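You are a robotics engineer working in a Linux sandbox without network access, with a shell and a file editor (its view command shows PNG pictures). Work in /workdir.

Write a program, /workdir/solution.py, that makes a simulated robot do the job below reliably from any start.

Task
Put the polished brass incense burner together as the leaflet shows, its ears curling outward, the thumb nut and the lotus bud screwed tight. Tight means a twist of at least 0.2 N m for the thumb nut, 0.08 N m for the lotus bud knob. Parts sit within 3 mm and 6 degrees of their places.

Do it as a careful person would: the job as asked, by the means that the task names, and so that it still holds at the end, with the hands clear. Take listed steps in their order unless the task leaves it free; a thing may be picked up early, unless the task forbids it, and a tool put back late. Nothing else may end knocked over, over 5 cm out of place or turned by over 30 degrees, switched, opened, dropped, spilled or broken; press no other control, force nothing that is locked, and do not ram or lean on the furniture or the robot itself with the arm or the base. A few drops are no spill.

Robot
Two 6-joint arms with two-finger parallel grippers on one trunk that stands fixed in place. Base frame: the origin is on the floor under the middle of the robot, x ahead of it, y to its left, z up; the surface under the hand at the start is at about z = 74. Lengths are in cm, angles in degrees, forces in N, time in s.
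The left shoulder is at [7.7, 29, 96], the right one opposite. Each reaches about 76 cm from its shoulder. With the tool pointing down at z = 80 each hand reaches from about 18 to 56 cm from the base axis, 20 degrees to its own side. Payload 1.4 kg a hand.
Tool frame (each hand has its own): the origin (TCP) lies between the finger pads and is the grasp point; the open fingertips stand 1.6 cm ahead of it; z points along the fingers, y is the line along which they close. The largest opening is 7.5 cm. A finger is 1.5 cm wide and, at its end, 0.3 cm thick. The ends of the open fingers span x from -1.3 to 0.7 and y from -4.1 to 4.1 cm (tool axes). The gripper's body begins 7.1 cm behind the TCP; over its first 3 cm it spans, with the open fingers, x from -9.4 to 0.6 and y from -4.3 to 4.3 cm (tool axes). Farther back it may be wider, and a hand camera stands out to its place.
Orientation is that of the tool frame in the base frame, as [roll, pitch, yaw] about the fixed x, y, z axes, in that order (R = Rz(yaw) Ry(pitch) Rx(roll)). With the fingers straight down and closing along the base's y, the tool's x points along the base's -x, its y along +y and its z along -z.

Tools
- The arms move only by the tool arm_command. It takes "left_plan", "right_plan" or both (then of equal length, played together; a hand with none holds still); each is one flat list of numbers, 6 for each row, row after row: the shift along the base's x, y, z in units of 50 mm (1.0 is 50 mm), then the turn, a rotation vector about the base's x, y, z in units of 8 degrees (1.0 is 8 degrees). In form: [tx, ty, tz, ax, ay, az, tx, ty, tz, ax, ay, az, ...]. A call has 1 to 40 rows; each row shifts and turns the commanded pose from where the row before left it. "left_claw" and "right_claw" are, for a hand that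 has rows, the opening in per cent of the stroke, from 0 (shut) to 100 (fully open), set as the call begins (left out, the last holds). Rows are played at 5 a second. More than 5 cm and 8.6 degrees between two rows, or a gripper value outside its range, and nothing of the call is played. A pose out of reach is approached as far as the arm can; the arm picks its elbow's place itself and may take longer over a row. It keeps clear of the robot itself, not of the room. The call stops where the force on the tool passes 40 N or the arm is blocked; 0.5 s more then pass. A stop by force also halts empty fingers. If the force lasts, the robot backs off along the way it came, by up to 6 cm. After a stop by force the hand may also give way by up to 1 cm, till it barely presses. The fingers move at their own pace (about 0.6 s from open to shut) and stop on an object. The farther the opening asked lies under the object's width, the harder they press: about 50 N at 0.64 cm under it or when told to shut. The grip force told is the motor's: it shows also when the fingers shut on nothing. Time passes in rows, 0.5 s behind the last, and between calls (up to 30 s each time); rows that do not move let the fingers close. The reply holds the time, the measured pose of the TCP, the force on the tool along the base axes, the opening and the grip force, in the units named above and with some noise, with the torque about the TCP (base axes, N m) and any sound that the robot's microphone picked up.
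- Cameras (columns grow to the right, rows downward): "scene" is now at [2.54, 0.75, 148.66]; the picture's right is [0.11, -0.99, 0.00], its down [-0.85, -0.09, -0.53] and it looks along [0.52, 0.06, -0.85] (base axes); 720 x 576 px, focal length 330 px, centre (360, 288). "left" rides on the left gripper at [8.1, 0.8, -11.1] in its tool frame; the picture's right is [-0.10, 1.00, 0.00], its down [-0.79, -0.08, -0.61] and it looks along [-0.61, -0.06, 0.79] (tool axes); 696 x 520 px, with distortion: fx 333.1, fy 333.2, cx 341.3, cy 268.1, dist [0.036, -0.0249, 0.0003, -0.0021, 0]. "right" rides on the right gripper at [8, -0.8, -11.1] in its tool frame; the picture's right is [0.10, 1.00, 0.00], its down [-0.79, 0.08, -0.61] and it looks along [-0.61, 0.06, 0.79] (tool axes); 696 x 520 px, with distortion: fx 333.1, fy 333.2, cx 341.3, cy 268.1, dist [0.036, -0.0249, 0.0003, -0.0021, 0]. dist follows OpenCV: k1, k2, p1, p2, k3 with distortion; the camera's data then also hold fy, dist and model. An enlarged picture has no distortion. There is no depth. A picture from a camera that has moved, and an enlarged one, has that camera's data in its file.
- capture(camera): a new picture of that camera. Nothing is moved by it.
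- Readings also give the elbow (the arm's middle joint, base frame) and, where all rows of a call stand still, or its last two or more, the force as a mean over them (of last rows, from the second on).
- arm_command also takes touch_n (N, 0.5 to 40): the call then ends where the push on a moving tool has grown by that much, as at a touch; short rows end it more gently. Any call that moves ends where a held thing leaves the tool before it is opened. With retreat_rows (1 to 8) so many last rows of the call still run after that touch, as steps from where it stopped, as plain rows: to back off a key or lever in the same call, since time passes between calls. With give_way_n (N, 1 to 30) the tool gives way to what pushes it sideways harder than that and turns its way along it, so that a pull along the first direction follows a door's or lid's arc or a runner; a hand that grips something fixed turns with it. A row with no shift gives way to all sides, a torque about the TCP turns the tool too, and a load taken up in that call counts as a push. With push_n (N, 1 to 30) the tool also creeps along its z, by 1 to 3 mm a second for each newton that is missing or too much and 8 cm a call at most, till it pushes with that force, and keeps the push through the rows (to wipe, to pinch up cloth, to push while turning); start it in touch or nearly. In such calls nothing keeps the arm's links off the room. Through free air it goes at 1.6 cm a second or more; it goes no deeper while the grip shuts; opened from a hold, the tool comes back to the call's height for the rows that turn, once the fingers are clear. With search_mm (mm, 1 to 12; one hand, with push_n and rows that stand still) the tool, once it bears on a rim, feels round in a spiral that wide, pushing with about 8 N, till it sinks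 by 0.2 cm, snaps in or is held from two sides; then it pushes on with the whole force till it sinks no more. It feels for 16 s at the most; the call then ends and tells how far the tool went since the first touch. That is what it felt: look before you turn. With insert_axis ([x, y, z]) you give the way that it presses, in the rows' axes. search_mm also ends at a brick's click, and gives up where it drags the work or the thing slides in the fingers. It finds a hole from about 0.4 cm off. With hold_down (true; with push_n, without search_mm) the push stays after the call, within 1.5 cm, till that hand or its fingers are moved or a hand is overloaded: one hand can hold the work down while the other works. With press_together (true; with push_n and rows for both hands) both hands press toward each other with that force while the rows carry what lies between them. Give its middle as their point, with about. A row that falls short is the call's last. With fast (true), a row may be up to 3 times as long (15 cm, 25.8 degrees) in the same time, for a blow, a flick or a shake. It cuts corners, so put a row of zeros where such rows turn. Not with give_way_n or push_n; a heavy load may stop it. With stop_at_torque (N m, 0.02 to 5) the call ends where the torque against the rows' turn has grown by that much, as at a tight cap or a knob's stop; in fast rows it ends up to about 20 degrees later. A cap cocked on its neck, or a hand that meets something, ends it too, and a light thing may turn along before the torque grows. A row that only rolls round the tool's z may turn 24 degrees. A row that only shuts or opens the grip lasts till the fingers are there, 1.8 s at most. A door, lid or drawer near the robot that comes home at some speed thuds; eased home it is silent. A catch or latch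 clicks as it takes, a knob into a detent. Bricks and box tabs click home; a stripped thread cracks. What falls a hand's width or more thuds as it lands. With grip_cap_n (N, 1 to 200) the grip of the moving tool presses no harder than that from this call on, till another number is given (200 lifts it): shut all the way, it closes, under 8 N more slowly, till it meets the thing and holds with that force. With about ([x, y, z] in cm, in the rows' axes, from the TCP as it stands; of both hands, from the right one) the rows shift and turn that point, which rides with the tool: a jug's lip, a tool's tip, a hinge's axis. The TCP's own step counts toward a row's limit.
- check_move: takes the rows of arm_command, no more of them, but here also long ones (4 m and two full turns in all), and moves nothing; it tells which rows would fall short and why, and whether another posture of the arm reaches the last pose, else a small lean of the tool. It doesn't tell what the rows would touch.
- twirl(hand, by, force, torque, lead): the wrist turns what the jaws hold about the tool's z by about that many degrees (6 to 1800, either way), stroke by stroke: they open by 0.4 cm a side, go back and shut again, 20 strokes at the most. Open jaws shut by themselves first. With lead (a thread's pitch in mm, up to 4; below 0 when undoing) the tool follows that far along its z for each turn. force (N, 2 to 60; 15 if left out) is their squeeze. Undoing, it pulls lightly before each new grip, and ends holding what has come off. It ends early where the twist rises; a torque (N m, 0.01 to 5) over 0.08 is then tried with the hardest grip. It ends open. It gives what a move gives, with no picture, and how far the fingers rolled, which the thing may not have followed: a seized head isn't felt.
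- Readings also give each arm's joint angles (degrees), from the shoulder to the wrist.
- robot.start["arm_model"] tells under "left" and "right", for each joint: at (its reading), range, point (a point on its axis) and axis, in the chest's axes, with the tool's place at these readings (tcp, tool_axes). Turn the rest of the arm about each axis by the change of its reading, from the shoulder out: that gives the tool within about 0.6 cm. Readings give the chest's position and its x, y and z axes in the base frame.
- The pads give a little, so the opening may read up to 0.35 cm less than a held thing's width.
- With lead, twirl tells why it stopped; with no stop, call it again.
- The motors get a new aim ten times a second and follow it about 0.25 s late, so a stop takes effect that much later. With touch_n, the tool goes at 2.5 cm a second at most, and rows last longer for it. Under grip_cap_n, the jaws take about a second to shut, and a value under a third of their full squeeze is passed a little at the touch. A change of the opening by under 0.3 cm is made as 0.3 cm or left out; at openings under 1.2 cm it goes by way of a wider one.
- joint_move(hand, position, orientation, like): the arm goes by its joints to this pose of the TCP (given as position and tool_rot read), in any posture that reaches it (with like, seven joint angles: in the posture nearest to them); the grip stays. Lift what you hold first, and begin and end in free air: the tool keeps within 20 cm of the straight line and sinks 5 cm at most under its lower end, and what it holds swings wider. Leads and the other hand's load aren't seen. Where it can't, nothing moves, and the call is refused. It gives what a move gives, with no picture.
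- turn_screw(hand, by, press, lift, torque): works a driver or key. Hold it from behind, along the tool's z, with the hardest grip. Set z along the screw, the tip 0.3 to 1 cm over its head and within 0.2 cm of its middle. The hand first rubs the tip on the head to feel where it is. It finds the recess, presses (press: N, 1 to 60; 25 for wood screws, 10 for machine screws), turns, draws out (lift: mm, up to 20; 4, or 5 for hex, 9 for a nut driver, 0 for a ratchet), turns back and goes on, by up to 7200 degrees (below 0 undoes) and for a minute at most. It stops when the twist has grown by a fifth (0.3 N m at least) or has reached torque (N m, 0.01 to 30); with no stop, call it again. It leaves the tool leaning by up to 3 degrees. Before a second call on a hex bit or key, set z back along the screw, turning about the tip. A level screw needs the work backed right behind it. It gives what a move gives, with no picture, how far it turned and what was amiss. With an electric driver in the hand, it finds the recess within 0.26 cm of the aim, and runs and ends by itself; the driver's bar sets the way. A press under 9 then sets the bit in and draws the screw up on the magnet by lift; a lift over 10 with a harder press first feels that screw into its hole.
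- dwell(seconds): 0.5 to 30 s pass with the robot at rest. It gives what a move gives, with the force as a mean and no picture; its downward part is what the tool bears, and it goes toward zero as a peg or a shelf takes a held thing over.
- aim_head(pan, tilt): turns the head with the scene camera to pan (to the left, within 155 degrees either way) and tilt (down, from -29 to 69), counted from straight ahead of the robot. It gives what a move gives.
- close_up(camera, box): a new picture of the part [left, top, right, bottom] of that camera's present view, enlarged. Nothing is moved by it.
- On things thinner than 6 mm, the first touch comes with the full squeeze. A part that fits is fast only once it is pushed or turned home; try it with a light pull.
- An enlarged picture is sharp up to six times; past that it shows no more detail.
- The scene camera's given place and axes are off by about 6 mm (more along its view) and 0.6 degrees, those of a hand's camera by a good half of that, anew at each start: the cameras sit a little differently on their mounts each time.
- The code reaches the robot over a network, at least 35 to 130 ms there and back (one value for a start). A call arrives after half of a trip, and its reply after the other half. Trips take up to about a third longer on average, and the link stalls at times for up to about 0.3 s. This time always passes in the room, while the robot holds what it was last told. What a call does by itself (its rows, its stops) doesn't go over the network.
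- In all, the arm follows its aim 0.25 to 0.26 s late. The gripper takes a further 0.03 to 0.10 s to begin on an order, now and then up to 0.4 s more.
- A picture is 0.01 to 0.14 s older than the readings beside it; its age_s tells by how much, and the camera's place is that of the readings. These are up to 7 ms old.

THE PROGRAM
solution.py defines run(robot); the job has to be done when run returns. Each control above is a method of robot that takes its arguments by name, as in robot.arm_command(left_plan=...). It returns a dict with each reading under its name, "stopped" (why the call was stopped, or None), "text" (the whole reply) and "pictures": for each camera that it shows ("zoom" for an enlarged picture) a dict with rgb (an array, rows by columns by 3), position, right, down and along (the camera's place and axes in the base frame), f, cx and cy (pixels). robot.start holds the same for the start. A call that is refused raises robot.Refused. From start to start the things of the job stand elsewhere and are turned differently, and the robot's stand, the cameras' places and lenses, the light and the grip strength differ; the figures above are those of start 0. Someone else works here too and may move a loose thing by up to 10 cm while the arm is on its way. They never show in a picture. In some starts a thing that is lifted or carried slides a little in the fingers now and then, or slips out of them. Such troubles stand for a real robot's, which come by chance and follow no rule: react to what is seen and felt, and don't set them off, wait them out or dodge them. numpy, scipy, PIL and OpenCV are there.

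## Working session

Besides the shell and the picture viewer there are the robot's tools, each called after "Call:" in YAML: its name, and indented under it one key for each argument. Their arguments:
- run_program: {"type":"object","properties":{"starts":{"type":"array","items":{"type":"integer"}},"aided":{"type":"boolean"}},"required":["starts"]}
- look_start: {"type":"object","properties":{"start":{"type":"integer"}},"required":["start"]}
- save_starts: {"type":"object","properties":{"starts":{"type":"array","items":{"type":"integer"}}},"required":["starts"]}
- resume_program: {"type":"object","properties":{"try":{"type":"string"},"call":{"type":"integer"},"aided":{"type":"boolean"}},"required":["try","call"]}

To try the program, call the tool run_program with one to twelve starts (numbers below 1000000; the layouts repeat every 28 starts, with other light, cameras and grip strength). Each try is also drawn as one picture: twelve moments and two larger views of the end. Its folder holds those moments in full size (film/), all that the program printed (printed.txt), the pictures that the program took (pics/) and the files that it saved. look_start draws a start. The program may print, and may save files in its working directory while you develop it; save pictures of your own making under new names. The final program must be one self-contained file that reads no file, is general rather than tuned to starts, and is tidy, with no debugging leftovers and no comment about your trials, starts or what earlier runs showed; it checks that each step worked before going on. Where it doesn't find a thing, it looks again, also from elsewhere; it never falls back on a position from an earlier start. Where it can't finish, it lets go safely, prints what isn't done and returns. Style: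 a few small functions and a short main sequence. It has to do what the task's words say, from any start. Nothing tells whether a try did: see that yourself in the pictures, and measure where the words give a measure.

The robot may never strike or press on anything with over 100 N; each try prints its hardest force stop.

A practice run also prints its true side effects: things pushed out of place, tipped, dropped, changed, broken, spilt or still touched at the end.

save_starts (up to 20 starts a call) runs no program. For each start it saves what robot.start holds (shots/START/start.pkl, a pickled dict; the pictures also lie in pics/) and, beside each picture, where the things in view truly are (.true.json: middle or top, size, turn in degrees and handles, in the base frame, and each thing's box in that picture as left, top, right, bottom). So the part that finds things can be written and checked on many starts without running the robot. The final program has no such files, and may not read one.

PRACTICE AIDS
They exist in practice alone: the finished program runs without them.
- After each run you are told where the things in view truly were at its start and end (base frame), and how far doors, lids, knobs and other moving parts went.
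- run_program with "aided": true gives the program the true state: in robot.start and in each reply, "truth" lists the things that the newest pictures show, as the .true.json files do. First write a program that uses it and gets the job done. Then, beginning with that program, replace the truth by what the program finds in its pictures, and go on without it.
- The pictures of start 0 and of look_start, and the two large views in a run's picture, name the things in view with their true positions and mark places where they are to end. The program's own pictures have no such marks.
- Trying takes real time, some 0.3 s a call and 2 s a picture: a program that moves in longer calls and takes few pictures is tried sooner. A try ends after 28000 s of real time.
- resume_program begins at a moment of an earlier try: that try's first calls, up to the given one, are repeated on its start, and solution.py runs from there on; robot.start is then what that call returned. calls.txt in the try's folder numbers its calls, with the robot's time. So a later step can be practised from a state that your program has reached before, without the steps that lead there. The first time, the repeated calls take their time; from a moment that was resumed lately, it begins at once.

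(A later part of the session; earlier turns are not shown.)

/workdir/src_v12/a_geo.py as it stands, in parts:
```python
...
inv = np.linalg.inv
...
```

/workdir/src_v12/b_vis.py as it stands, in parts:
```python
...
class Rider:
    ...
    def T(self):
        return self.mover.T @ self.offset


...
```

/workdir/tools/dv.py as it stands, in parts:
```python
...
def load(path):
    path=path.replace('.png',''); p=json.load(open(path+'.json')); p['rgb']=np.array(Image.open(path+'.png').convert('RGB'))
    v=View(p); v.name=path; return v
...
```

View /workdir/v/m.jpg

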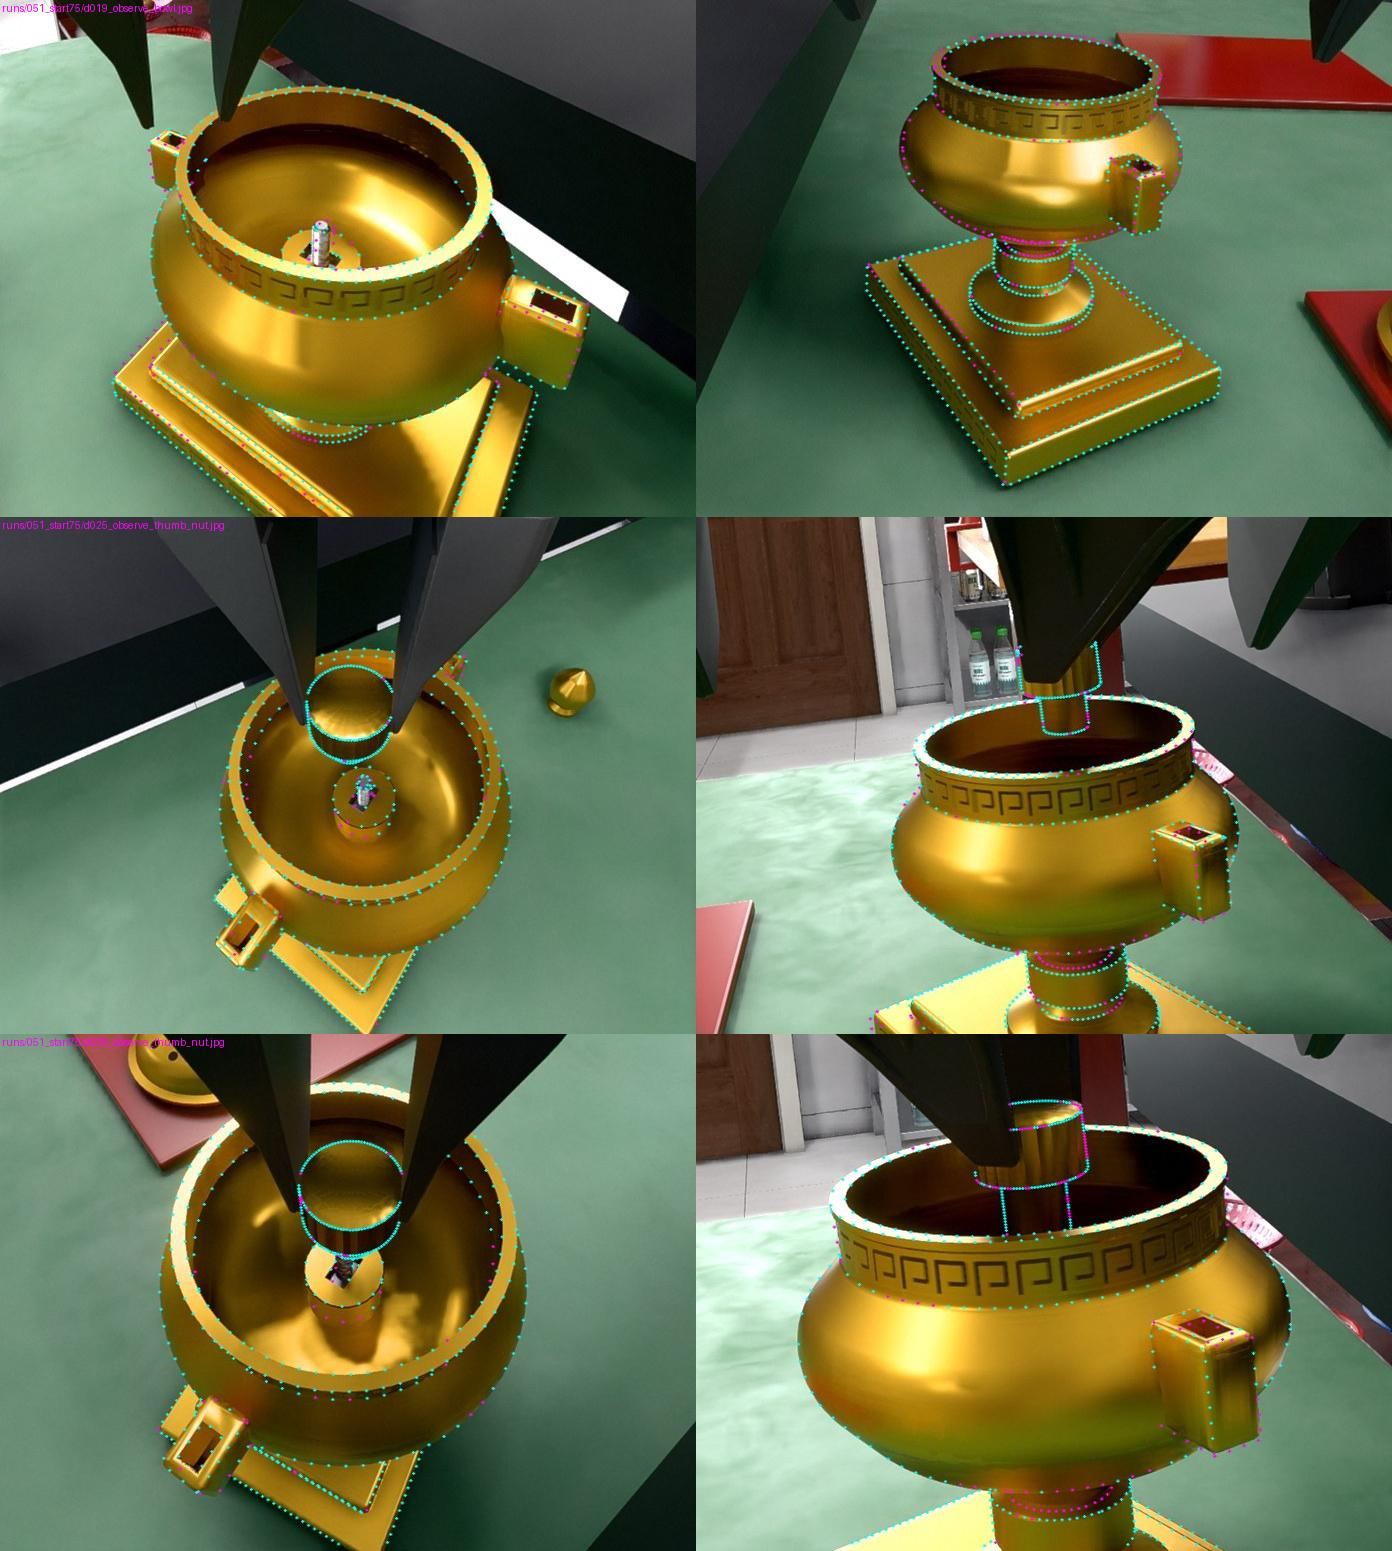

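```bash
cd /workdir; cat src/x_dbg.py | head -60; cat src/d_arm.py
```

```text
import time as _time, pickle as _pickle
np.set_printoptions(suppress=True, linewidth=220, precision=2)
_N = [0]; _LOG = open('log.txt', 'w'); _T0 = _time.time(); _CALLS = [0]
def dd(A, B):
    d = difference(A, B); return np.r_[d[:3], np.degrees(d[3:])]
def dbg(*a, level=1):
    print(f'[{_CALLS[0]} {_time.time()-_T0:.0f}s]', *a, file=_LOG, flush=True) if level == 1 else print('      .', *a, file=_LOG, flush=True)
def dbg_reply(hand):
    r = hand.reply
    odd = [k for k in r if 'reach' in k or not k.startswith(('left', 'right', 'chest', 'head')) and k not in ('stops so far', 'stopped', 'text', 'time_s', 'truth', 'pictures')]
    if odd or r['stopped']: dbg('REPLY', r['stopped'], [(k, r[k]) for k in odd])
def dbg_view(tag, views, bodies, others=()):
    ims = []
    for view in views:
        im = view.rgb.astype(np.uint8); o = [*bodies, *others] + ([view.fingers] if hasattr(view, 'fingers') else [])
        for b in bodies:
            P, D = visible(view, b, o, 400)
            if len(P) < 1: continue
            for p, _, oo, ss in zip(*nearest_edges(view, b, P, D, 2.5)):
                cv2.circle(im, tuple(np.round(p * 16).astype(int).tolist()), 14, (0, 255, 255) if abs(oo) < 1.5 and ss > .3 else (255, 0, 255), -1, cv2.LINE_AA, 4)
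        ims.append(im[::-1, ::-1] if hasattr(view, 'fingers') else im)
    _N[0] += 1; name = f"d{_N[0]:03d}_{tag.replace(' ', '_')}"
    h = min(len(i) for i in ims); cv2.imwrite(name + '.jpg', np.hstack([i[:h] for i in ims])[..., ::-1], [1, 88])
    _pickle.dump(dict(call=_CALLS[0], views=[(v.T, v.read, v.f, v.centre, v.call, (v.fingers.T, v.gap) if hasattr(v, 'fingers') else None) for v in views], bodies=[(getattr(b, 'name', None) or _NAMES.get(len(b.mesh.faces), ''), b.T) for b in bodies]), open(name + '.pkl', 'wb'))
class _Counted:
    def __init__(s, r): s._r = r
    def __getattr__(s, k):
        f = getattr(s._r, k)
        if k in ('start', 'Refused'): return f
        def g(**a):
            _CALLS[0] += 1; return f(**a)
        return g
_vi = View.__init__
def _view_init(s, p): _vi(s, p); s.call = _CALLS[0]
View.__init__ = _view_init
def checkpoint(job, name):
    st = dict(call=_CALLS[0], built=[p.name for p in job.built], parts=[(p.T, [r[0] for r in p.rests].index(p.mesh) if p.mesh is not p.shape else -1) for p in job.parts], holders=[b.T for b in job.holders], spots=job.spots,
              hands=[{k: (v.name if isinstance(v, Part) else v) for k, v in h.__dict__.items() if k not in ('robot', 'reply', 'lens')} for h in job.hands],
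              lens=[{k: (v if k != 'rgb' else v.shape) for k, v in h.lens.items()} for h in job.hands])
    _pickle.dump(st, open(f'ck_{name}.pkl', 'wb')); dbg('CHECKPOINT', name, 'call', _CALLS[0])
def restore(robot, st):
    job = Job.__new__(Job); job.robot, job.parts = robot, burner(); by = {p.name: p for p in job.parts}; job.plinth = job.parts[0]; job.placed = None; job.troubled, job.radius = False, 3.5; _CALLS[0] = st['call']
    for p, (T, h) in zip(job.parts, st['parts']):
        p.T = T; p.mesh = p.shape if h < 0 else p.rests[h][0]
    job.built = [by[n] for n in st['built']]; job.holders = [Body(Mesh(HOLDER), T) for T in st['holders']]; job.spots = st['spots']; job.hands = []
    for d, lens in zip(st['hands'], st['lens']):
        h = Hand.__new__(Hand); h.__dict__.update(d); h.robot = robot; h.lens = {**lens, 'rgb': np.zeros(lens['rgb'])}; h.held = by.get(h.held); job.hands.append(h)
    return job
_NAMES = {len(p.shape.faces): p.name for p in burner()}
def dbg_truth(job, part):
    if 'truth' not in job.robot.start: return ''
    t = job.robot.capture(camera='right')['truth']; f = lambda n: min([x for x in t if n in x['name']], key=lambda x: norm(x['centre'] - part.middle()), default=None)
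    return [x and (x['centre'], x['tilt'], x['yaw']) for x in (f(part.name.split()[-1]), f(part.base.name))]


# The arms

STIFFNESS = np.array([80, 80, 80, 10, 10, 10])  # N m a radian
PLAY = np.radians([0.3, 0.8, 0.65, 0.6, 0.5, 0.5])  # how far friction lets each joint rest from its aim
DROOP = np.radians([2.6, 2.6, 2.6, 4.5, 4.5, 4.5])  # the most that each joint's aim is set beyond where it should be
LIMITS = np.radians([[-130, -80, 12, -70, -85, -116], [130, 110, 158, 101, 85, 116]])
FADE = np.array([2.3, -2.0, 1.75, -1.5, 1.25, -1.0, 0.8, -0.55, 0.3, 0])
PALM = Mesh(*[box(10, 8.6, z, z + 1.95, -4.4) for z in (-11, -9.05)], *[box(7, 7, z, z + 3, -4.4) for z in (-20, -17, -14)],
            box(4, 4.6, -14, -9.7, 8.4), box(6, 3, -13, -10, 3.5))
CORNERS = np.array([(x, side * y, z) for side in (-1, 1) for x, y, z in ((-9.4, 4.3, -7.1), (10.4, 2.3, -9.7), (10.4, 2.3, -14),
                                                                         (-7.9, 3.5, -20), (-0.9, 3.5, -20))])
BULK = [(8.4, 0, -12, 4.5), (-4.4, 0, -9, 7), (-4.4, 0, -16, 5.5)]  # balls round the camera, the palm and the wrist
TIPS = np.array([(x, side * y, z) for side in (-1, 1) for x, y, z in ((0, 2.8, 1.5), (-9, 5, -5.7))])
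PLATFORM = (16, 85.5)  # x and z of the top front edge of what the arms stand on


class Trouble(Exception):
    """A step that didn't work."""


class Linkage:
    """An arm's geometry. Its angles (radians): heading, shoulder, elbow, wrist pitch, wrist yaw and roll."""

    def __init__(self, start, side):
        model = start["arm_model"][side]
        p, axis = np.array(model["point"]) + start["chest position"], np.array(model["axis"][6])
        hub = p[6] + axis * ((p[5] - p[6]) @ axis)
        tool = pose(np.add(model["tcp"], start["chest position"]), np.transpose(model["tool_axes"]))
        self.base, self.hub = np.r_[p[0, :2], p[1, 2]], apply(inv(tool), hub)
        self.lengths = norm(np.diff([self.base, p[1], p[3], p[4], hub], axis=0), axis=1)

    def tool(self, q):
        T = pose(self.base)
        for axis, angle, link in zip((Z, Y, Y, Y, X, Z), q, (*np.array([X, Z, Z, Z]) * self.lengths[:, None], 0 * Z, -self.hub)):
            T = T @ pose(rotation=turn(axis, np.degrees(angle))) @ pose(link)
        return T

    def facing(self, T):
        """The turn about the vertical that gives the arm its heading, for one pose or for a stack of them."""
        way = unit((T[..., :3, :3] @ self.hub + T[..., :3, 3] - self.base) * [1, 1, 0])
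        return np.stack([way, way[..., [1, 0, 2]] * [-1, 1, 0], 0 * way + Z], -1)

    def angles(self, T):
        """The angles for one pose or for a stack of them."""
        offset, upper, fore, wrist = self.lengths
        x, y, z = np.moveaxis(T[..., :3, :3] @ self.hub + T[..., :3, 3] - self.base, -1, 0)
        R = np.moveaxis(self.facing(T).swapaxes(-1, -2) @ T[..., :3, :3], (-2, -1), (0, 1))
        pitch, yaw, roll = np.arctan2(R[0, 2], R[2, 2]) % (2 * np.pi), np.arcsin(-R[1, 2].clip(-1, 1)), np.arctan2(R[1, 0], R[1, 1])
        r, z = np.hypot(x, y) - offset - wrist * np.sin(pitch), z - wrist * np.cos(pitch)
        elbow = np.arccos(np.clip((r * r + z * z - upper ** 2 - fore ** 2) / (2 * upper * fore), -1, 1))
        shoulder = np.arctan2(r, z) - np.arctan2(fore * np.sin(elbow), upper + fore * np.cos(elbow))
        return np.stack([np.arctan2(y, x), shoulder, elbow, pitch - shoulder - elbow, yaw, roll], -1)

    def forearm(self, T):
        """Points along the middle of the forearm and of the wrist."""
        q = self.angles(T)
        pitches = np.cumsum(q[1:4])
        r, z = np.cumsum(self.lengths[1:] * [np.sin(pitches), np.cos(pitches)], axis=1) + [[self.lengths[0]], [0]]
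        elbow, wrist, hub = self.base + np.c_[r * np.cos(q[0]), r * np.sin(q[0]), z]
        return np.r_[np.linspace(elbow, wrist, 7), np.linspace(wrist, hub, 3)]

    def clearance(self, tree, points, T):
        """How far points of the tool's frame, and the forearm, stay from the points in the tree, up to 4 cm."""
        return min(4, tree.query(apply(T, points), distance_upper_bound=4)[0].min(),
                   tree.query(self.forearm(T), distance_upper_bound=8)[0].min() - 4)

    def jacobian(self, q):
        T = self.tool(q)
        return np.array([difference(T, self.tool(q + 1e-4 * e)) / 1e-4 for e in np.eye(6)]).T


class Hand(Linkage):
    """An arm with its gripper and camera. Poses given to it and by it are true ones, as the cameras see them."""

    def __init__(self, robot, side):
        super().__init__(robot.start, side)
        self.robot, self.side, self.lens = robot, side, robot.start["pictures"][side]
        self.note(robot.start)
        self.mount = inv(self.read) @ View(self.lens).read
        self.aim, self.droop, self.error = self.angles(self.read), np.zeros(6), np.zeros(6)
        self.held, self.grasp, self.empty_droop = None, None, np.zeros(6)

    def note(self, reply):
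        self.read = pose(reply[self.side + "_position"],
                         Rot.from_euler("xyz", reply[self.side + "_tool_rot"], degrees=True).as_matrix())
        self.gap, self.reply = reply[self.side + "_finger_gap"], reply

    def offset(self, T, read, sign):
        """T moved by the error of the readings, which turns with the arm's heading."""
        facing, T = self.facing(read), T.copy()
        T[..., :3, 3] += facing @ self.error[:3] * sign
        T[..., :3, :3] = facing @ Rot.from_rotvec(sign * self.error[3:]).as_matrix() @ facing.swapaxes(-1, -2) @ T[..., :3, :3]
        return T

    def pose(self):
        return self.offset(self.read, self.read, 1)

    def joints(self, T):
        """The joint readings at which the tool is truly at T."""
        return self.angles(self.offset(T, self.offset(T, self.offset(T, T, -1), -1), -1))

    def ease(self, T):
        """How far the poses are from the arm's limits, from the table and from the robot's own platform; 1 is ample."""
        q = np.stack([self.angles(T), self.joints(T)])
        room = np.degrees(np.minimum(q - LIMITS[0] - np.radians([0, 0, 12, 0, 0, 0]), LIMITS[1] - q)).min((0, -1))
        x, y, z = np.moveaxis(T[..., :3, :3] @ np.r_[TIPS, CORNERS].T + T[..., :3, 3:], -2, 0)
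        away = np.hypot(x - self.base[0], y - self.base[1]).min(-1)
        above, lowest = np.maximum(x - PLATFORM[0], z - PLATFORM[1]).min(-1), z[..., len(TIPS):].min(-1)
        return np.min([room / 12, (lowest - TABLE - 0.7) / 2.5, (away - 12) / 4, (above - 1) / 2], axis=0)

    def effort(self, T):
        """How far the joints have to go to the poses."""
        return 0.1 * np.abs(self.joints(T) - self.aim).sum(-1)

    def cloud(self, gap):
        """Points on the gripper and on what it holds, in the tool's frame."""
        load = [apply(inv(self.grasp), self.held.shape.cloud)] if self.held else []
        return np.concatenate([Mesh(*fingers(gap)).cloud, PALM.cloud, *load])

    def bearing(self, T, point, load):
        """What the joint aims need on top to bear a load (N) that hangs at a point of the tool's frame."""
        return self.jacobian(self.joints(T)).T @ np.r_[Z, np.cross(T[:3, :3] @ point, Z)] * load / 100 / STIFFNESS

    def aim_for(self, T):
        """The joint aims that bring the tool to T under its load."""
        extra = self.bearing(T, apply(inv(self.grasp), self.held.shape.middle), self.held.weight) if self.held else 0
        return np.clip(self.joints(T) + self.droop + extra, *LIMITS)

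    def shake(self, q):
        """A step of every joint through its friction, signed so that the tool stays nearly still."""
        steps = PLAY * (np.indices([2] * 6).reshape(6, -1).T * 2 - 1)[32:]
        return steps[norm(steps @ self.jacobian(q)[:3].T, axis=1).argmin()]

    def call(self, control, **arguments):
        try:
            self.note(getattr(self.robot, control)(**arguments))
        except self.robot.Refused as refusal:
            raise Trouble(f"the {self.side} arm refused a move ({refusal})")

    def play(self, aims, gap=None, **options):
        """Plays joint aims, one a row, the fingers going to the gap. Tells whether an asked-for stop ended it."""
        if gap is not None:
            options[self.side + "_claw"] = float(np.clip(gap / 0.075, 0, 100))
        path = [self.aim]
        for q in np.clip(aims, *LIMITS):
            step = norm(difference(self.tool(path[-1]), self.tool(q)).reshape(2, 3), axis=1) / [4.5, np.radians(8.2)]
            path += list(np.linspace(path[-1], q, int(step.max() / (3 if "fast" in options else 1)) + 2)[1:])
        for first in range(1, len(path), 40):
            batch = path[first:first + 40]
            tools = [self.tool(q) for q in (self.aim, *batch)]
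            rows = np.array([difference(A, B) for A, B in zip(tools, tools[1:])]) / np.repeat([5, np.radians(8)], 3)
            self.call("arm_command", **{self.side + "_plan": rows.ravel().tolist()}, **options)
            self.aim = self.angles(self.read) if self.reply["stopped"] else batch[-1]
            dbg_reply(self)  # dbg
            if any("out of reach" in key for key in self.reply):
                self.aim = self.aim_for(self.pose())
                raise Trouble(f"the {self.side} arm falls short of where it should go")
            if self.reply["stopped"] and "torque" not in self.reply["stopped"]:
                raise Trouble(f"the {self.side} arm was {self.reply['stopped']}")
            if self.reply["stopped"]:
                return True
        return False

    def paced(self, poses, step):
        """Joint aims along the poses that start and end gently, at most step cm apart."""
        aims = np.array([self.aim, *map(self.aim_for, poses)])
        tools = [self.tool(q) for q in aims]
        moves = np.array([difference(A, B) for A, B in zip(tools, tools[1:])])
        way = np.cumsum(np.r_[0, np.maximum(norm(moves[:, :3], axis=1) / step, np.degrees(norm(moves[:, 3:], axis=1)) / 7) + 1e-6])
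        count = int(way[-1]) + 4
        speed = np.minimum(1, np.minimum(np.arange(1, count + 1), np.arange(count, 0, -1)) / 3)
        return np.array([np.interp(np.cumsum(speed) / speed.sum() * way[-1], way, q) for q in aims.T]).T

    def settle(self, aims):
        """Plays the aims and shakes the joints loose at the last."""
        self.play([*aims, *(aims[-1] + FADE[:, None] * self.shake(aims[-1]))])

    def move(self, poses, step=2.5, gain=1.0):
        """Goes along the poses. That share of what it then misses the last by is learnt as droop."""
        self.settle(self.paced(poses, step))
        miss = np.clip(self.joints(poses[-1]), *LIMITS) - self.angles(self.read)
        if gain and np.abs(miss).max() > np.radians(6):
            dbg('held up', np.degrees(miss), np.degrees(self.aim), self.reply[self.side + '_ft_force'], self.read[:3, 3])  # dbg
            self.droop = np.zeros(6)
            self.play([self.aim_for(self.pose())])
            self.start_afresh()
            raise Trouble(f"the {self.side} arm is held up on its way")
        self.droop = np.clip(self.droop + gain * miss, -DROOP, DROOP)

    def start_afresh(self):
        """Counts further moves from where the tool now rests: a stop changes the commanded pose by an untold amount."""
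        self.droop = self.empty_droop = np.zeros(6)
        self.aim = self.aim_for(self.pose())

    def height(self, seat):
        """How far the held part is over the seat."""
        return (self.pose() @ inv(self.grasp) - seat)[2, 3]

    def line(self, T):
        start = self.pose()
        return [nudged(start, t * difference(start, T)) for t in (0.25, 0.5, 0.75, 1)]

    def reach(self, T, within=0.1, step=1.5):
        for gain in (0.8, 0.5, 0.4):
            self.move(self.line(T), step, gain)
            if norm(difference(self.pose(), T) * [1, 1, 0.5, 6, 6, 6]) < within:
                break

    def rub(self, T, radius=0.5, press=2):
        """Presses the held part lightly down and goes round the pose in a spiral that ends in its middle."""
        ways, push = np.sqrt(np.r_[0, np.linspace(0, 1, 28), 0]), self.bearing(T, inv(self.grasp)[:3, 3], -press)
        self.settle([self.aim_for(pose(radius * way * turn(Z, 1080 * way) @ X) @ T) + push for way in ways])

    def grip(self, gap, force=200):
        self.play([self.aim] * 5, gap, grip_cap_n=force)

    def holds(self, part):
        return part.thinnest - 0.45 < self.gap < part.width + 0.4 and self.reply[self.side + "_gripper_force"] > 10

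    def check_grip(self, part):
        if not self.holds(part):
            self.call("dwell", seconds=1)
        if not self.holds(part):
            dbg('no grip', self.gap, self.reply[self.side + "_gripper_force"], self.reply[self.side + "_ft_force"])  # dbg
            raise Trouble(f"the {part.name} is not in the fingers")

    def take(self, part, grasp):
        self.held, self.grasp, self.empty_droop = part, grasp, self.droop.copy()

    def unload(self):
        self.held, self.droop = None, self.empty_droop

    def picture(self, points, margin):
        """An enlarged picture that holds the points, with margin cm round them."""
        local = apply(inv(self.pose() @ self.mount), points)
        size, f = np.array(self.lens["rgb"].shape[1::-1]), self.lens["f"]
        uv = np.clip(f * local[:, :2] / np.maximum(local[:, 2:], 3) + [self.lens["cx"], self.lens["cy"]], 0, size)
        scale = f / local[:, 2].mean()
        half = size * np.clip((np.maximum(np.ptp(uv, axis=0) / 2 + margin * scale, 5.5 * scale) / size).max(), 1 / 12, 0.5)
        middle = np.clip((uv.min(0) + uv.max(0)) / 2, half, size - half)
        frame = np.r_[middle - half, middle + half].astype(int).tolist()
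        view = View(self.robot.close_up(camera=self.side, box=frame)["pictures"]["zoom"])
        view.T = self.pose() @ self.mount
        view.fingers = Rider(view, Mesh(*fingers(self.gap)), self.pose())
        view.gap = self.gap  # dbg
        return view

    def learn(self, view):
        """Takes the error of the readings from a view whose true pose has been found."""
        self.error = (difference(self.read, view.fingers.T).reshape(2, 3) @ self.facing(self.read)).ravel()

    def calibrate(self):
        """Finds where the camera sits on the gripper, from its picture of the open fingers."""
        view = self.picture(apply(self.pose(), [(0, -3, -1), (0, 3, 1)]), 2.5)
        body = Body(view.fingers.mesh)
        body.T = likeliest(view, body, [pose(d * view.T[:3, 2]) @ self.pose() for d in np.arange(-1, 1.1, 0.25)], (), 1.2)[0]
        if fit([view], [body], {body: doubt(0.3, 0.3, 0.3, 0.3)}, (), (8, 5, 3)).share > 0.6:
            self.mount = inv(body.T) @ view.T
        dbg('calibrate', self.side, (inv(self.pose()) @ body.T)[:3, 3])  # dbg
```

```bash
cd /workdir; ls runs/051_start75/pics | sed -n 30,75p | tr '\n' ' '; python3 - <<'E'
import pickle,glob,numpy as np
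np.set_printoptions(precision=2,suppress=True,linewidth=200)
y=lambda T:np.degrees(np.arctan2(T[1,0],T[0,0]))
for R in ('051_start75','051_start79'):
  for f in sorted(glob.glob(f'runs/{R}/d*_observe*.pkl'))[4:18]:
    d=pickle.load(open(f,'rb'))
    print(f[-30:],d['call'],[v[4] for v in d['views']],[(n[:4],round(y(T),1)) for n,T in d['bodies']], 'viewyaw', [round(y(v[0]@np.linalg.inv(v[1])),1) for v in d['views']])
E
```

```text
040_zoom.png 041_zoom.json 041_zoom.png 042_zoom.json 042_zoom.png 046_zoom.json 046_zoom.png 049_zoom.json 049_zoom.png 059_zoom.json 059_zoom.png 060_zoom.json 060_zoom.png 062_zoom.json 062_zoom.png 063_zoom.json 063_zoom.png 076_zoom.json 076_zoom.png 077_zoom.json 077_zoom.png 082_zoom.json 082_zoom.png 083_zoom.json 083_zoom.png 088_zoom.json 088_zoom.png 091_zoom.json 091_zoom.png 101_scene.json 101_scene.png 102_zoom.json 102_zoom.png 103_zoom.json 103_zoom.png 104_zoom.json 104_zoom.png 105_zoom.json 105_zoom.png 108_zoom.json 108_zoom.png 111_zoom.json 111_zoom.png 121_zoom.json 121_zoom.png 122_zoom.json _start75/d016_observe_bowl.pkl 95 [94, 95] [('bowl', np.float64(124.4)), ('plin', np.float64(115.4)), ('stem', np.float64(115.4))] viewyaw [np.float64(-1.7), np.float64(1.6)]
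_start75/d017_observe_bowl.pkl 100 [99, 100] [('bowl', np.float64(115.3)), ('plin', np.float64(115.4)), ('stem', np.float64(115.2))] viewyaw [np.float64(-2.1), np.float64(1.6)]
_start75/d018_observe_bowl.pkl 109 [108, 109] [('bowl', np.float64(115.1)), ('plin', np.float64(115.4)), ('stem', np.float64(115.1))] viewyaw [np.float64(-1.9), np.float64(1.6)]
_start75/d019_observe_bowl.pkl 114 [113, 114] [('bowl', np.float64(115.3)), ('plin', np.float64(115.4)), ('stem', np.float64(115.1))] viewyaw [np.float64(-1.9), np.float64(1.6)]
t75/d025_observe_thumb_nut.pkl 147 [146, 147] [('thum', np.float64(145.0)), ('bowl', np.float64(115.3)), ('plin', np.float64(116.0)), ('stem', np.float64(115.3))] viewyaw [np.float64(2.2), np.float64(-1.1)]
t75/d026_observe_thumb_nut.pkl 150 [149, 150] [('thum', np.float64(-44.1)), ('bowl', np.float64(112.4)), ('plin', np.float64(117.4)), ('stem', np.float64(114.9))] viewyaw [np.float64(4.1), np.float64(0.6)]
t75/d027_observe_thumb_nut.pkl 153 [152, 153] [('thum', np.float64(49.7)), ('bowl', np.float64(112.3)), ('plin', np.float64(116.5)), ('stem', np.float64(114.5))] viewyaw [np.float64(3.6), np.float64(0.4)]
t75/d028_observe_thumb_nut.pkl 156 [155, 156] [('thum', np.float64(146.0)), ('bowl', np.float64(112.3)), ('plin', np.float64(117.5)), ('stem', np.float64(114.1))] viewyaw [np.float64(3.8), np.float64(0.4)]
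t75/d029_observe_thumb_nut.pkl 159 [158, 159] [('thum', np.float64(145.6)), ('bowl', np.float64(112.4)), ('plin', np.float64(117.7)), ('stem', np.float64(113.7))] viewyaw [np.float64(3.9), np.float64(0.5)]
t75/d030_observe_thumb_nut.pkl 165 [164, 165] [('thum', np.float64(145.6)), ('bowl', np.float64(112.4)), ('plin', np.float64(117.4)), ('stem', np.float64(113.7))] viewyaw [np.float64(3.8), np.float64(0.5)]
t75/d031_observe_thumb_nut.pkl 215 [214, 215] [('thum', np.float64(145.6)), ('bowl', np.float64(112.4)), ('plin', np.float64(117.6)), ('stem', np.float64(113.5))] viewyaw [np.float64(3.6), np.float64(0.6)]
t75/d032_observe_thumb_nut.pkl 267 [266, 267] [('thum', np.float64(145.3)), ('bowl', np.float64(112.4)), ('plin', np.float64(117.6)), ('stem', np.float64(113.6))] viewyaw [np.float64(3.8), np.float64(0.5)]
t75/d035_observe_first_ear.pkl 283 [282, 283] [('firs', np.float64(112.5)), ('bowl', np.float64(112.4)), ('plin', np.float64(116.6)), ('stem', np.float64(113.6)), ('thum', np.float64(145.3))] viewyaw [np.float64(1.5), np.float64(2.9)]
t75/d036_observe_first_ear.pkl 287 [286, 287] [('firs', np.float64(113.7)), ('bowl', np.float64(112.4)), ('plin', np.float64(116.4)), ('stem', np.float64(113.8)), ('thum', np.float64(145.3))] viewyaw [np.float64(1.4), np.float64(2.7)]
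_start79/d013_observe_bowl.pkl 85 [84, 85] [('bowl', np.float64(-59.9)), ('plin', np.float64(116.8)), ('stem', np.float64(116.9))] viewyaw [np.float64(3.0), np.float64(3.4)]
_start79/d014_observe_bowl.pkl 88 [87, 88] [('bowl', np.float64(-64.0)), ('plin', np.float64(116.8)), ('stem', np.float64(117.2))] viewyaw [np.float64(2.5), np.float64(3.3)]
_start79/d015_observe_bowl.pkl 96 [95, 96] [('bowl', np.float64(-62.6)), ('plin', np.float64(116.8)), ('stem', np.float64(117.2))] viewyaw [np.float64(3.0), np.float64(3.4)]
_start79/d016_observe_bowl.pkl 101 [100, 101] [('bowl', np.float64(-62.6)), ('plin', np.float64(116.8)), ('stem', np.float64(117.3))] viewyaw [np.float64(2.6), np.float64(3.4)]
t79/d019_observe_thumb_nut.pkl 115 [114, 115] [('thum', np.float64(147.8)), ('bowl', np.float64(-62.6)), ('plin', np.float64(117.5)), ('stem', np.float64(117.2))] viewyaw [np.float64(4.2), np.float64(2.4)]
t79/d020_observe_thumb_nut.pkl 118 [117, 118] [('thum', np.float64(-43.2)), ('bowl', np.float64(-65.8)), ('plin', np.float64(117.4)), ('stem', np.float64(117.1))] viewyaw [np.float64(3.6), np.float64(4.2)]
t79/d021_observe_thumb_nut.pkl 121 [120, 121] [('thum', np.float64(53.8)), ('bowl', np.float64(-65.8)), ('plin', np.float64(118.5)), ('stem', np.float64(116.6))] viewyaw [np.float64(5.6), np.float64(4.1)]
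t79/d022_observe_thumb_nut.pkl 124 [123, 124] [('thum', np.float64(147.4)), ('bowl', np.float64(-65.8)), ('plin', np.float64(118.9)), ('stem', np.float64(116.2))] viewyaw [np.float64(5.7), np.float64(4.0)]
t79/d023_observe_thumb_nut.pkl 127 [126, 127] [('thum', np.float64(147.0)), ('bowl', np.float64(-65.8)), ('plin', np.float64(119.1)), ('stem', np.float64(115.9))] viewyaw [np.float64(5.8), np.float64(4.1)]
t79/d024_observe_thumb_nut.pkl 135 [134, 135] [('thum', np.float64(147.7)), ('bowl', np.float64(-65.8)), ('plin', np.float64(119.0)), ('stem', np.float64(115.7))] viewyaw [np.float64(5.9), np.float64(4.1)]
t79/d025_observe_thumb_nut.pkl 140 [139, 140] [('thum', np.float64(147.8)), ('bowl', np.float64(-65.7)), ('plin', np.float64(118.9)), ('stem', np.float64(115.7))] viewyaw [np.float64(5.9), np.float64(4.1)]
t79/d026_observe_thumb_nut.pkl 190 [189, 190] [('thum', np.float64(147.2)), ('bowl', np.float64(-65.7)), ('plin', np.float64(119.1)), ('stem', np.float64(115.6))] viewyaw [np.float64(5.6), np.float64(4.2)]
t79/d027_observe_thumb_nut.pkl 242 [241, 242] [('thum', np.float64(147.8)), ('bowl', np.float64(-65.7)), ('plin', np.float64(119.1)), ('stem', np.float64(115.6))] viewyaw [np.float64(5.9), np.float64(4.2)]
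t79/d030_observe_first_ear.pkl 258 [257, 258] [('firs', np.float64(115.9)), ('bowl', np.float64(-65.7)), ('plin', np.float64(118.2)), ('stem', np.float64(115.6)), ('thum', np.float64(147.8))] viewyaw [np.float64(4.4), np.float64(5.1)]
```

```bash
cd /workdir; grep -n -E "close_up" runs/051_start75/calls.txt | sed -n 24,42p | cut -c1-150; ls runs/051_start75/pics/*.png | sed -n 24,48p | xargs -n1 basename | tr '\n' ' '; cat runs/051_start75/pics/121_zoom.json | head -c 700
```

```text
69:69 188.0 s close_up
78:78 209.7 s close_up
79:79 209.8 s close_up
80:80 209.8 s close_up
81:81 209.9 s close_up
84:84 219.8 s close_up
86:86 224.2 s close_up
94:94 255.4 s close_up
95:95 255.5 s close_up
99:99 267.2 s close_up
100:100 267.3 s close_up
108:108 295.9 s close_up
109:109 296.0 s close_up
113:113 308.9 s close_up
114:114 309.0 s close_up
118:118 327.2 s close_up
120:120 334.3 s close_up
133:133 382.5 s close_up
137:137 395.8 s close_up
076_zoom.png 077_zoom.png 082_zoom.png 083_zoom.png 088_zoom.png 091_zoom.png 101_scene.png 102_zoom.png 103_zoom.png 104_zoom.png 105_zoom.png 108_zoom.png 111_zoom.png 121_zoom.png 122_zoom.png 126_zoom.png 128_zoom.png 137_zoom.png 138_zoom.png 143_zoom.png 144_zoom.png 149_zoom.png 151_zoom.png 167_zoom.png 171_zoom.png {"position": [34.96, 4.66, 99.72], "right": [0.9704, -0.2411, -0.0116], "down": [-0.1055, -0.4668, 0.8781], "along": [-0.2171, -0.8509, -0.4785], "f": 379.9, "cx": 392.1, "cy": 308.2, "age_s": 0.107}
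```

```bash
cd /workdir; python3 - <<'E'
import glob,json,cv2,numpy as np
fs=sorted(glob.glob('runs/051_start75/pics/*_zoom.png'))
i=[k for k,f in enumerate(fs) if '171_' in f][0]
sel=fs[i+2:i+12]
def cam(f):
    j=json.load(open(f[:-3]+'json'));R=np.array([j['right'],j['down'],j['along']]);K=np.array([[j['f'],0,j['cx']],[0,j['f'],j['cy']],[0,0,1]]);return K@R,j['position']
for f in sel: print(f[-12:],cam(f)[1])
a,b,c=sel[1],sel[3],sel[5]
H=cam(b)[0]@np.linalg.inv(cam(a)[0])
A=cv2.warpPerspective(cv2.imread(a),H,(696,520));B=cv2.imread(b)
D=np.dstack([B[...,2],B[...,2],A[...,2]])
cv2.imwrite('v/m.jpg',np.hstack([A[::-1,::-1],B[::-1,::-1],D[::-1,::-1]]))
E
```

```text
182_zoom.png [34.01, -11.56, 101.52]
183_zoom.png [32.24, 28.12, 96.63]
185_zoom.png [22.0, -2.59, 100.84]
186_zoom.png [32.28, 28.11, 96.67]
189_zoom.png [23.22, -13.75, 100.75]
190_zoom.png [32.31, 28.11, 96.71]
192_zoom.png [34.29, -11.44, 100.49]
193_zoom.png [32.31, 28.11, 96.71]
195_zoom.png [34.18, -11.77, 99.53]
196_zoom.png [32.31, 28.11, 96.71]Traceback (most recent call last):
  File "<stdin>", line 11, in <module>
    return _nx.concatenate(arrs, 2)
           ~~~~~~~~~~~~~~~^^^^^^^^^
ValueError: all the input array dimensions except for the concatenation axis must match exactly, but along dimension 0, the array at index 0 has size 517 and the array at index 2 has size 520
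```

View /workdir/v/m.jpg

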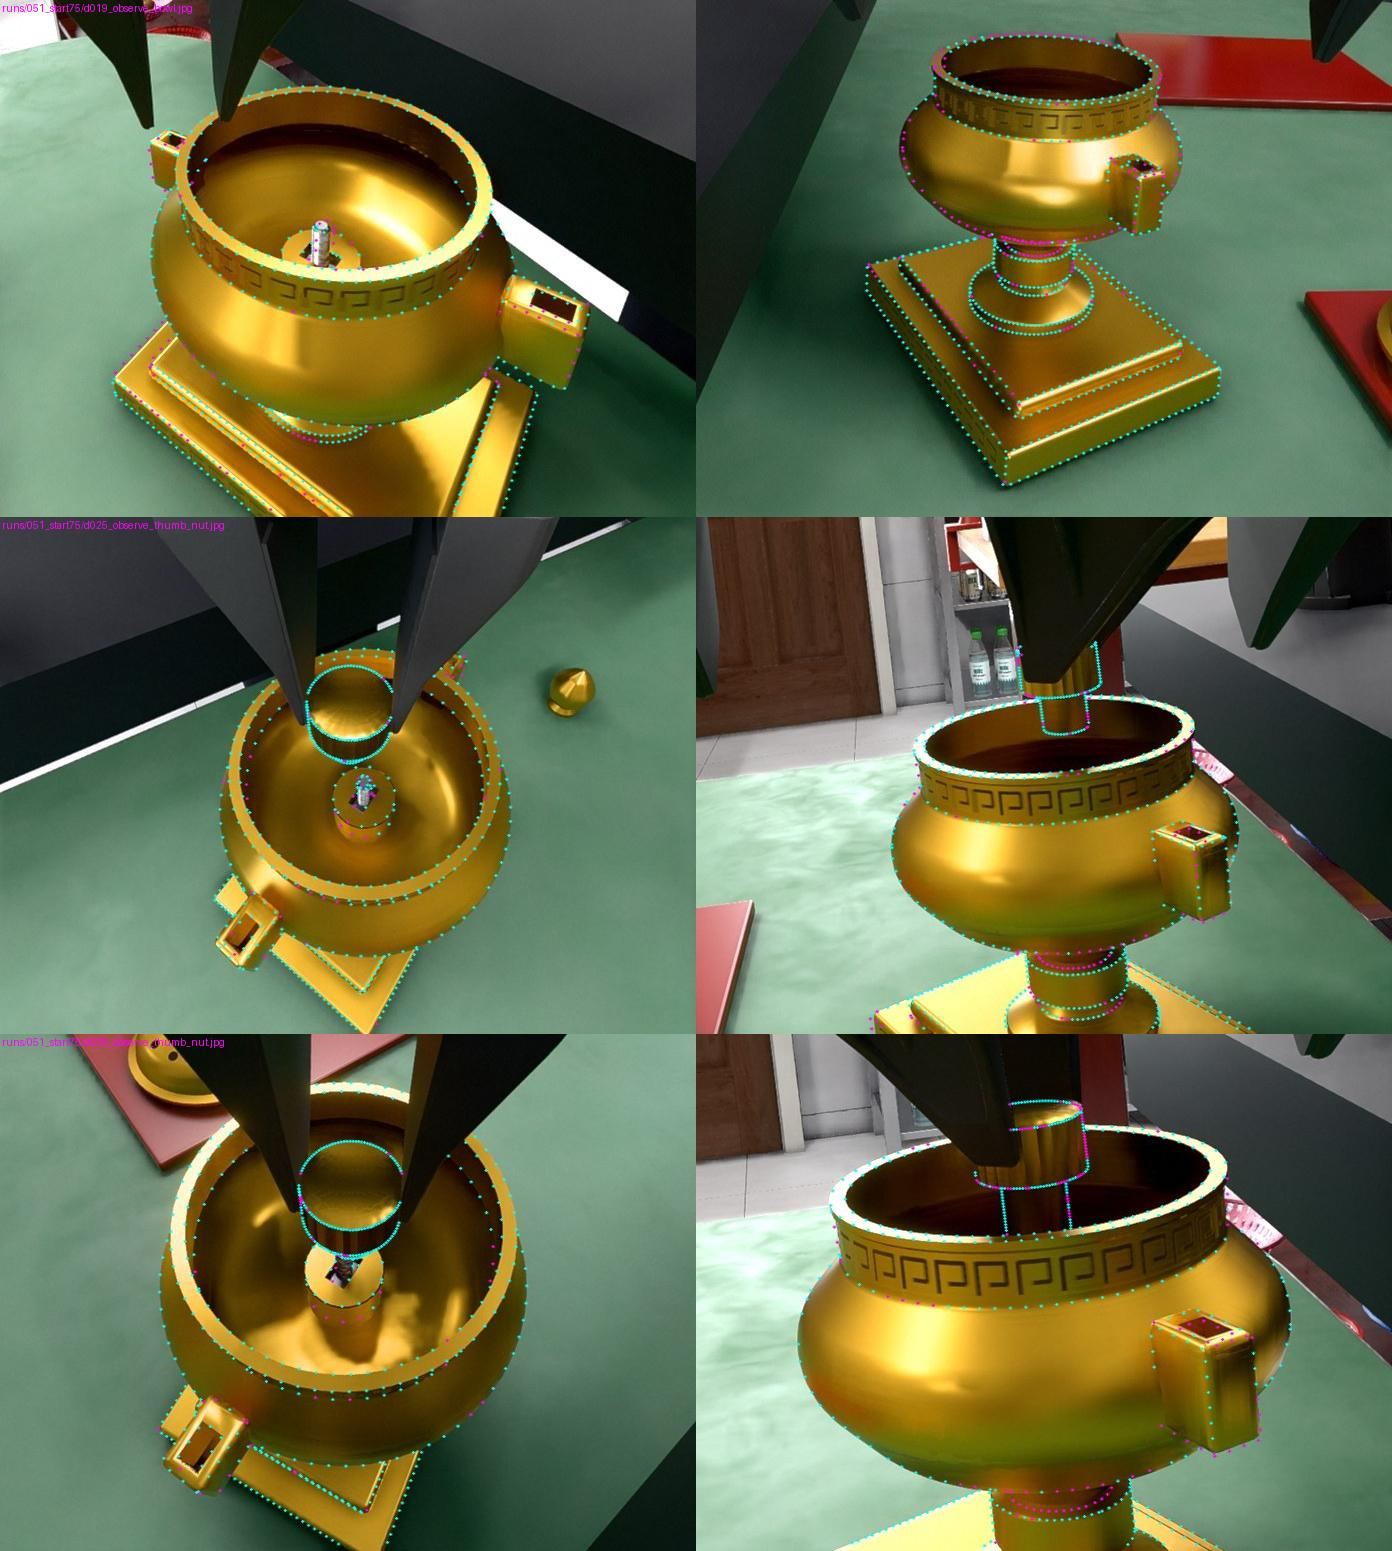

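```bash
cd /workdir; python3 - <<'E'
import glob,json,cv2,numpy as np
def cam(f):
    j=json.load(open(f[:-3]+'json'));R=np.array([j['right'],j['down'],j['along']]);K=np.array([[j['f'],0,j['cx']],[0,j['f'],j['cy']],[0,0,1]]);return K@R,j['position']
a,b=[f'runs/051_start75/pics/{n}_zoom.png' for n in (183,186)]
H=cam(b)[0]@np.linalg.inv(cam(a)[0])
B=cv2.imread(b);A=cv2.warpPerspective(cv2.imread(a),H,B.shape[1::-1])
D=np.dstack([B[...,2],B[...,2],A[...,2]])
cv2.imwrite('v/m.jpg',D[::-1,::-1])
E
```

```text
(no output)
```

View /workdir/v/m.jpg

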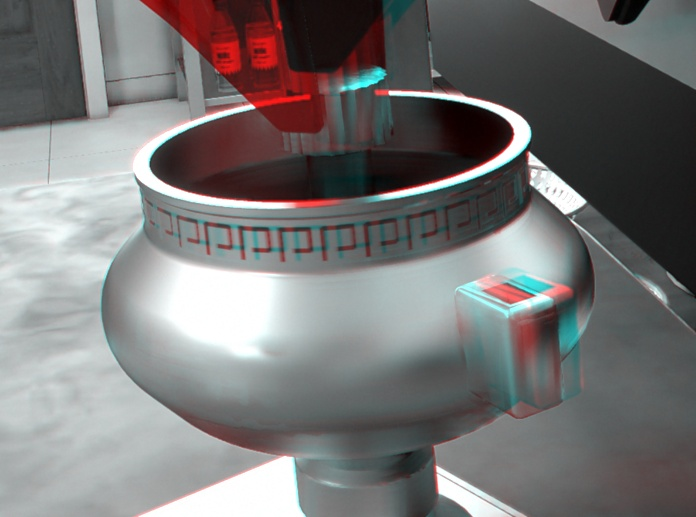

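```bash
cd /workdir; cp solution.py v/solution_dev_v12.py; cat tools/build.py; cat tools/main_dev.py; grep -n "STROKE\b" src/*.py | head -3; cat > solution.py <<'E'
import numpy as np
def show(robot, tag, r):
    t = robot.capture(camera='left')['truth']
    print(tag, r['right_position'], r['right_tool_rot'], r['right_ft_force'], [(x['name'][:14], x['centre'], x['yaw']) for x in t if 'bowl' in x['name'] or 'nut' in x['name']])
def run(robot):
    show(robot, 'start', robot.start)
    r = robot.dwell(seconds=10); show(robot, 'dwell', r)
    r = robot.arm_command(right_plan=[0,0,-0.1,0,0,0]*2); show(robot, 'down', r)
    r = robot.dwell(seconds=10); show(robot, 'dwell', r)
    for k in range(8):
        r = robot.arm_command(right_plan=[0,0,0,0,0,-7.5/8]*3); show(robot, k, r)
E
```

```text
"""build.py final | dev MAIN.py [checkpoint.pkl]"""
import sys,glob,base64
src=''.join(open(f).read() for f in sorted(glob.glob('/workdir/src/[a-w]_*.py')))
if sys.argv[1]=='final':
    src=''.join(l for l in src.splitlines(True) if not l.rstrip().endswith('# dbg'))
else:
    src+=open('/workdir/src/x_dbg.py').read()
    if len(sys.argv)>3:
        import pickle; print('resume at call',pickle.load(open(sys.argv[3],'rb'))['call'])
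        src+=f"import base64\nSTATE=_pickle.loads(base64.b64decode({base64.b64encode(open(sys.argv[3],'rb').read())!r}))\n"
    else: src+='STATE=None\n'
    src+=open(sys.argv[2]).read()
compile(src,'solution.py','exec'); open('/workdir/solution.py','w').write(src)
_run = run
def run(robot):
    robot = _Counted(robot)
    if not STATE: return _run(robot)
    job = restore(robot, STATE)
    for part in job.parts:
        if part.name == 'thumb nut' and part not in job.built: persist(job, job.stand_up, job.parts[-1], 3)
        if part not in job.built and not build(job, part): break
    clear_hands(job)
src/e_plan.py:5:STROKE = 190  # degrees that a part is screwed at one grip
src/e_plan.py:53:        merit[(part.grasps[:, 2, 2] > -0.999) | (np.abs(np.degrees(roll) + STROKE / 2) > 8)] = -1
src/f_job.py:426:        stations, extra = (STROKE, STROKE / 2, 0), []
```

Call:
resume_program:
  try: "051_start75"
  call: 147
  aided: true

```text
start 75: the program ran to its end; ended at 460 s after 23 calls; force stops 0; side effects: burner nut is still touched; picture: runs/052_start75/film.png
truly, at the start (base frame, cm): brass plinth middle [50.3, 7.6, 79.0], turned -91.0 degrees; burner stem middle [43.8, 30.6, 76.8], turned -91.0 degrees; burner bowl middle [58.7, 42.6, 78.1], turned 69.0 degrees; burner ear middle [57.2, -10.1, 78.3], turned 90.0 degrees; burner ear middle [57.2, -19.9, 78.3], turned -90.0 degrees; pierced burner lid middle [47.0, -11.0, 77.6], turned -90.0 degrees; thumb nut middle [47.2, -19.8, 76.3], turned -43.0 degrees; lotus bud knob middle [41.9, -19.8, 76.1], turned -86.0 degrees; long red lacquer board middle [51.0, 33.5, 74.4], turned -91.0 degrees; square red lacquer board middle [51.0, -15.0, 75.3], turned -90.0 degrees
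truly, at the end (base frame, cm): brass plinth middle [27.2, -7.1, 79.0], turned -64.0 degrees; burner stem middle [27.2, -7.1, 78.2], turned 115.0 degrees; burner bowl middle [27.2, -7.1, 83.5], turned -64.0 degrees; burner ear middle [57.2, -10.1, 78.3], turned 90.0 degrees; burner ear middle [57.2, -19.9, 78.3], turned -90.0 degrees; pierced burner lid middle [47.0, -11.0, 77.6], turned -90.0 degrees; thumb nut middle [26.4, -7.5, 87.1], turned -111.0 degrees; lotus bud knob middle [25.2, 10.1, 76.0], turned 73.0 degrees; square red lacquer board middle [51.0, -15.0, 75.3], turned -90.0 degrees; long red lacquer board middle [51.0, 33.4, 74.4], turned -91.0 degrees
start [26.7, -7.86, 90.42] [177.1, -0.2, -36.1] [0.5, -0.6, -1.0] [('burner bowl', [27.2, -7.1, 83.5], -64.0), ('thumb nut', [26.7, -7.4, 88.4], 69.0)]
dwell [26.7, -7.85, 90.43] [177.1, -0.2, -36.1] [-0.5, -0.9, -1.6] [('burner bowl', [27.2, -7.1, 83.5], -64.0), ('thumb nut', [26.7, -7.3, 88.4], 68.0)]
down [26.73, -7.73, 89.96] [177.5, -0.2, -36.1] [-0.4, 0.1, 1.0] [('burner bowl', [27.2, -7.1, 83.5], -64.0), ('thumb nut', [26.8, -7.3, 87.9], 69.0)]
dwell [26.73, -7.81, 89.89] [177.3, -0.2, -36.1] [-0.6, 0.6, 1.0] [('burner bowl', [27.2, -7.1, 83.5], -64.0), ('thumb nut', [26.7, -7.3, 87.9], 69.0)]
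0 [26.65, -7.85, 89.66] [177.6, -0.7, -57.8] [-0.5, 0.5, -0.4] [('burner bowl', [27.2, -7.1, 83.5], -64.0), ('thumb nut', [26.6, -7.3, 87.6], 47.0)]
1 [26.79, -7.79, 89.6] [177.8, -0.5, -80.6] [-3.7, -4.0, -1.7] [('burner bowl', [27.2, -7.1, 83.5], -64.0), ('thumb nut', [26.9, -7.2, 87.5], 24.0)]
2 [26.83, -7.86, 89.63] [177.8, -0.4, -103.1] [-4.0, -4.9, -1.8] [('burner bowl', [27.2, -7.1, 83.5], -64.0), ('thumb nut', [26.9, -7.4, 87.5], 2.0)]
3 [26.59, -8.02, 89.59] [177.7, -1.0, -125.3] [-2.5, -1.7, -1.2] [('burner bowl', [27.2, -7.1, 83.5], -64.0), ('thumb nut', [26.6, -7.7, 87.4], -20.0)]
4 [26.85, -7.84, 89.59] [178.2, -1.2, -147.9] [1.6, 2.2, 0.5] [('burner bowl', [27.2, -7.1, 83.5], -64.0), ('thumb nut', [26.8, -7.6, 87.3], -43.0)]
5 [26.75, -7.85, 89.26] [178.4, -1.2, -170.6] [3.7, 4.0, -0.7] [('burner bowl', [27.2, -7.1, 83.5], -64.0), ('thumb nut', [26.6, -7.6, 87.0], -66.0)]
6 [26.66, -7.86, 89.24] [178.4, -1.3, 167.1] [1.6, 2.8, 0.8] [('burner bowl', [27.2, -7.1, 83.5], -64.0), ('thumb nut', [26.5, -7.6, 87.0], -88.0)]
7 [26.53, -7.77, 89.3] [178.6, -1.0, 144.5] [2.7, 2.5, -0.1] [('burner bowl', [27.2, -7.1, 83.5], -64.0), ('thumb nut', [26.4, -7.5, 87.1], -111.0)]
```

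```bash
cd /workdir; ls runs/051_start75 | grep -v -E '^d[0-9]|^ck'; sed -n 140,156p runs/051_start75/calls.txt; grep -n -E '^\[14[2-9] |^\[150 ' -A2 runs/051_start75/log.txt | cut -c1-220 | head -40
```

```text
calls.txt
film
film.png
log.txt
pics
printed.txt
solution.py
140 405.5 s arm_command
141 407.2 s arm_command
142 411.4 s arm_command
143 418.4 s arm_command
144 425.7 s arm_command
145 427.5 s arm_command
146 427.6 s close_up
147 427.6 s close_up
148 442.8 s arm_command
149 442.8 s close_up
150 442.9 s close_up
151 455.5 s arm_command
152 455.6 s close_up
153 455.7 s close_up
154 465.2 s arm_command
155 465.3 s close_up
156 465.4 s close_up
175:[142 425s] lift 2.62 [-0.08 -0.26  0.11  0.17 -0.09 -0.18]
176-      . travel right [28.2  -7.69 89.63] [ 55.  12.  95.  76.   0. -89.] [0.3, 1.9, 1.9, 1.9, 1.9, 1.9]
177-      . travel left [32.11 14.34 95.  ] [-15.  -4. 106.  65.  45.  71.] [2.5, 2.5, 2.5, 2.5, 2.5, 2.5]
--
182:[147 471s] observe [0.88 0.78] [0.82 0.84] jump [-0.48  0.03  0.34 -2.46 -0.63  0.46] slid [-0.01  0.03  0.16 -1.02 -2.04  0.7 ]
183-      .    guesses [0.68 0.7  0.69 0.69 0.69 0.69] [139. 145. 137. 138. 139. 139.]
184-      .    guesses [0.86] [74.]
--
187:[150 506s] observe [0.87 0.74] [0.75 0.82] jump [-0.07 -0.16 -0.14  0.09 -0.05  1.85] slid [ 0.   -0.03  0.03  0.66  0.61  1.62]
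188-      .    guesses [0.71] [151.]
189-      .    guesses [0.89] [84.]
```

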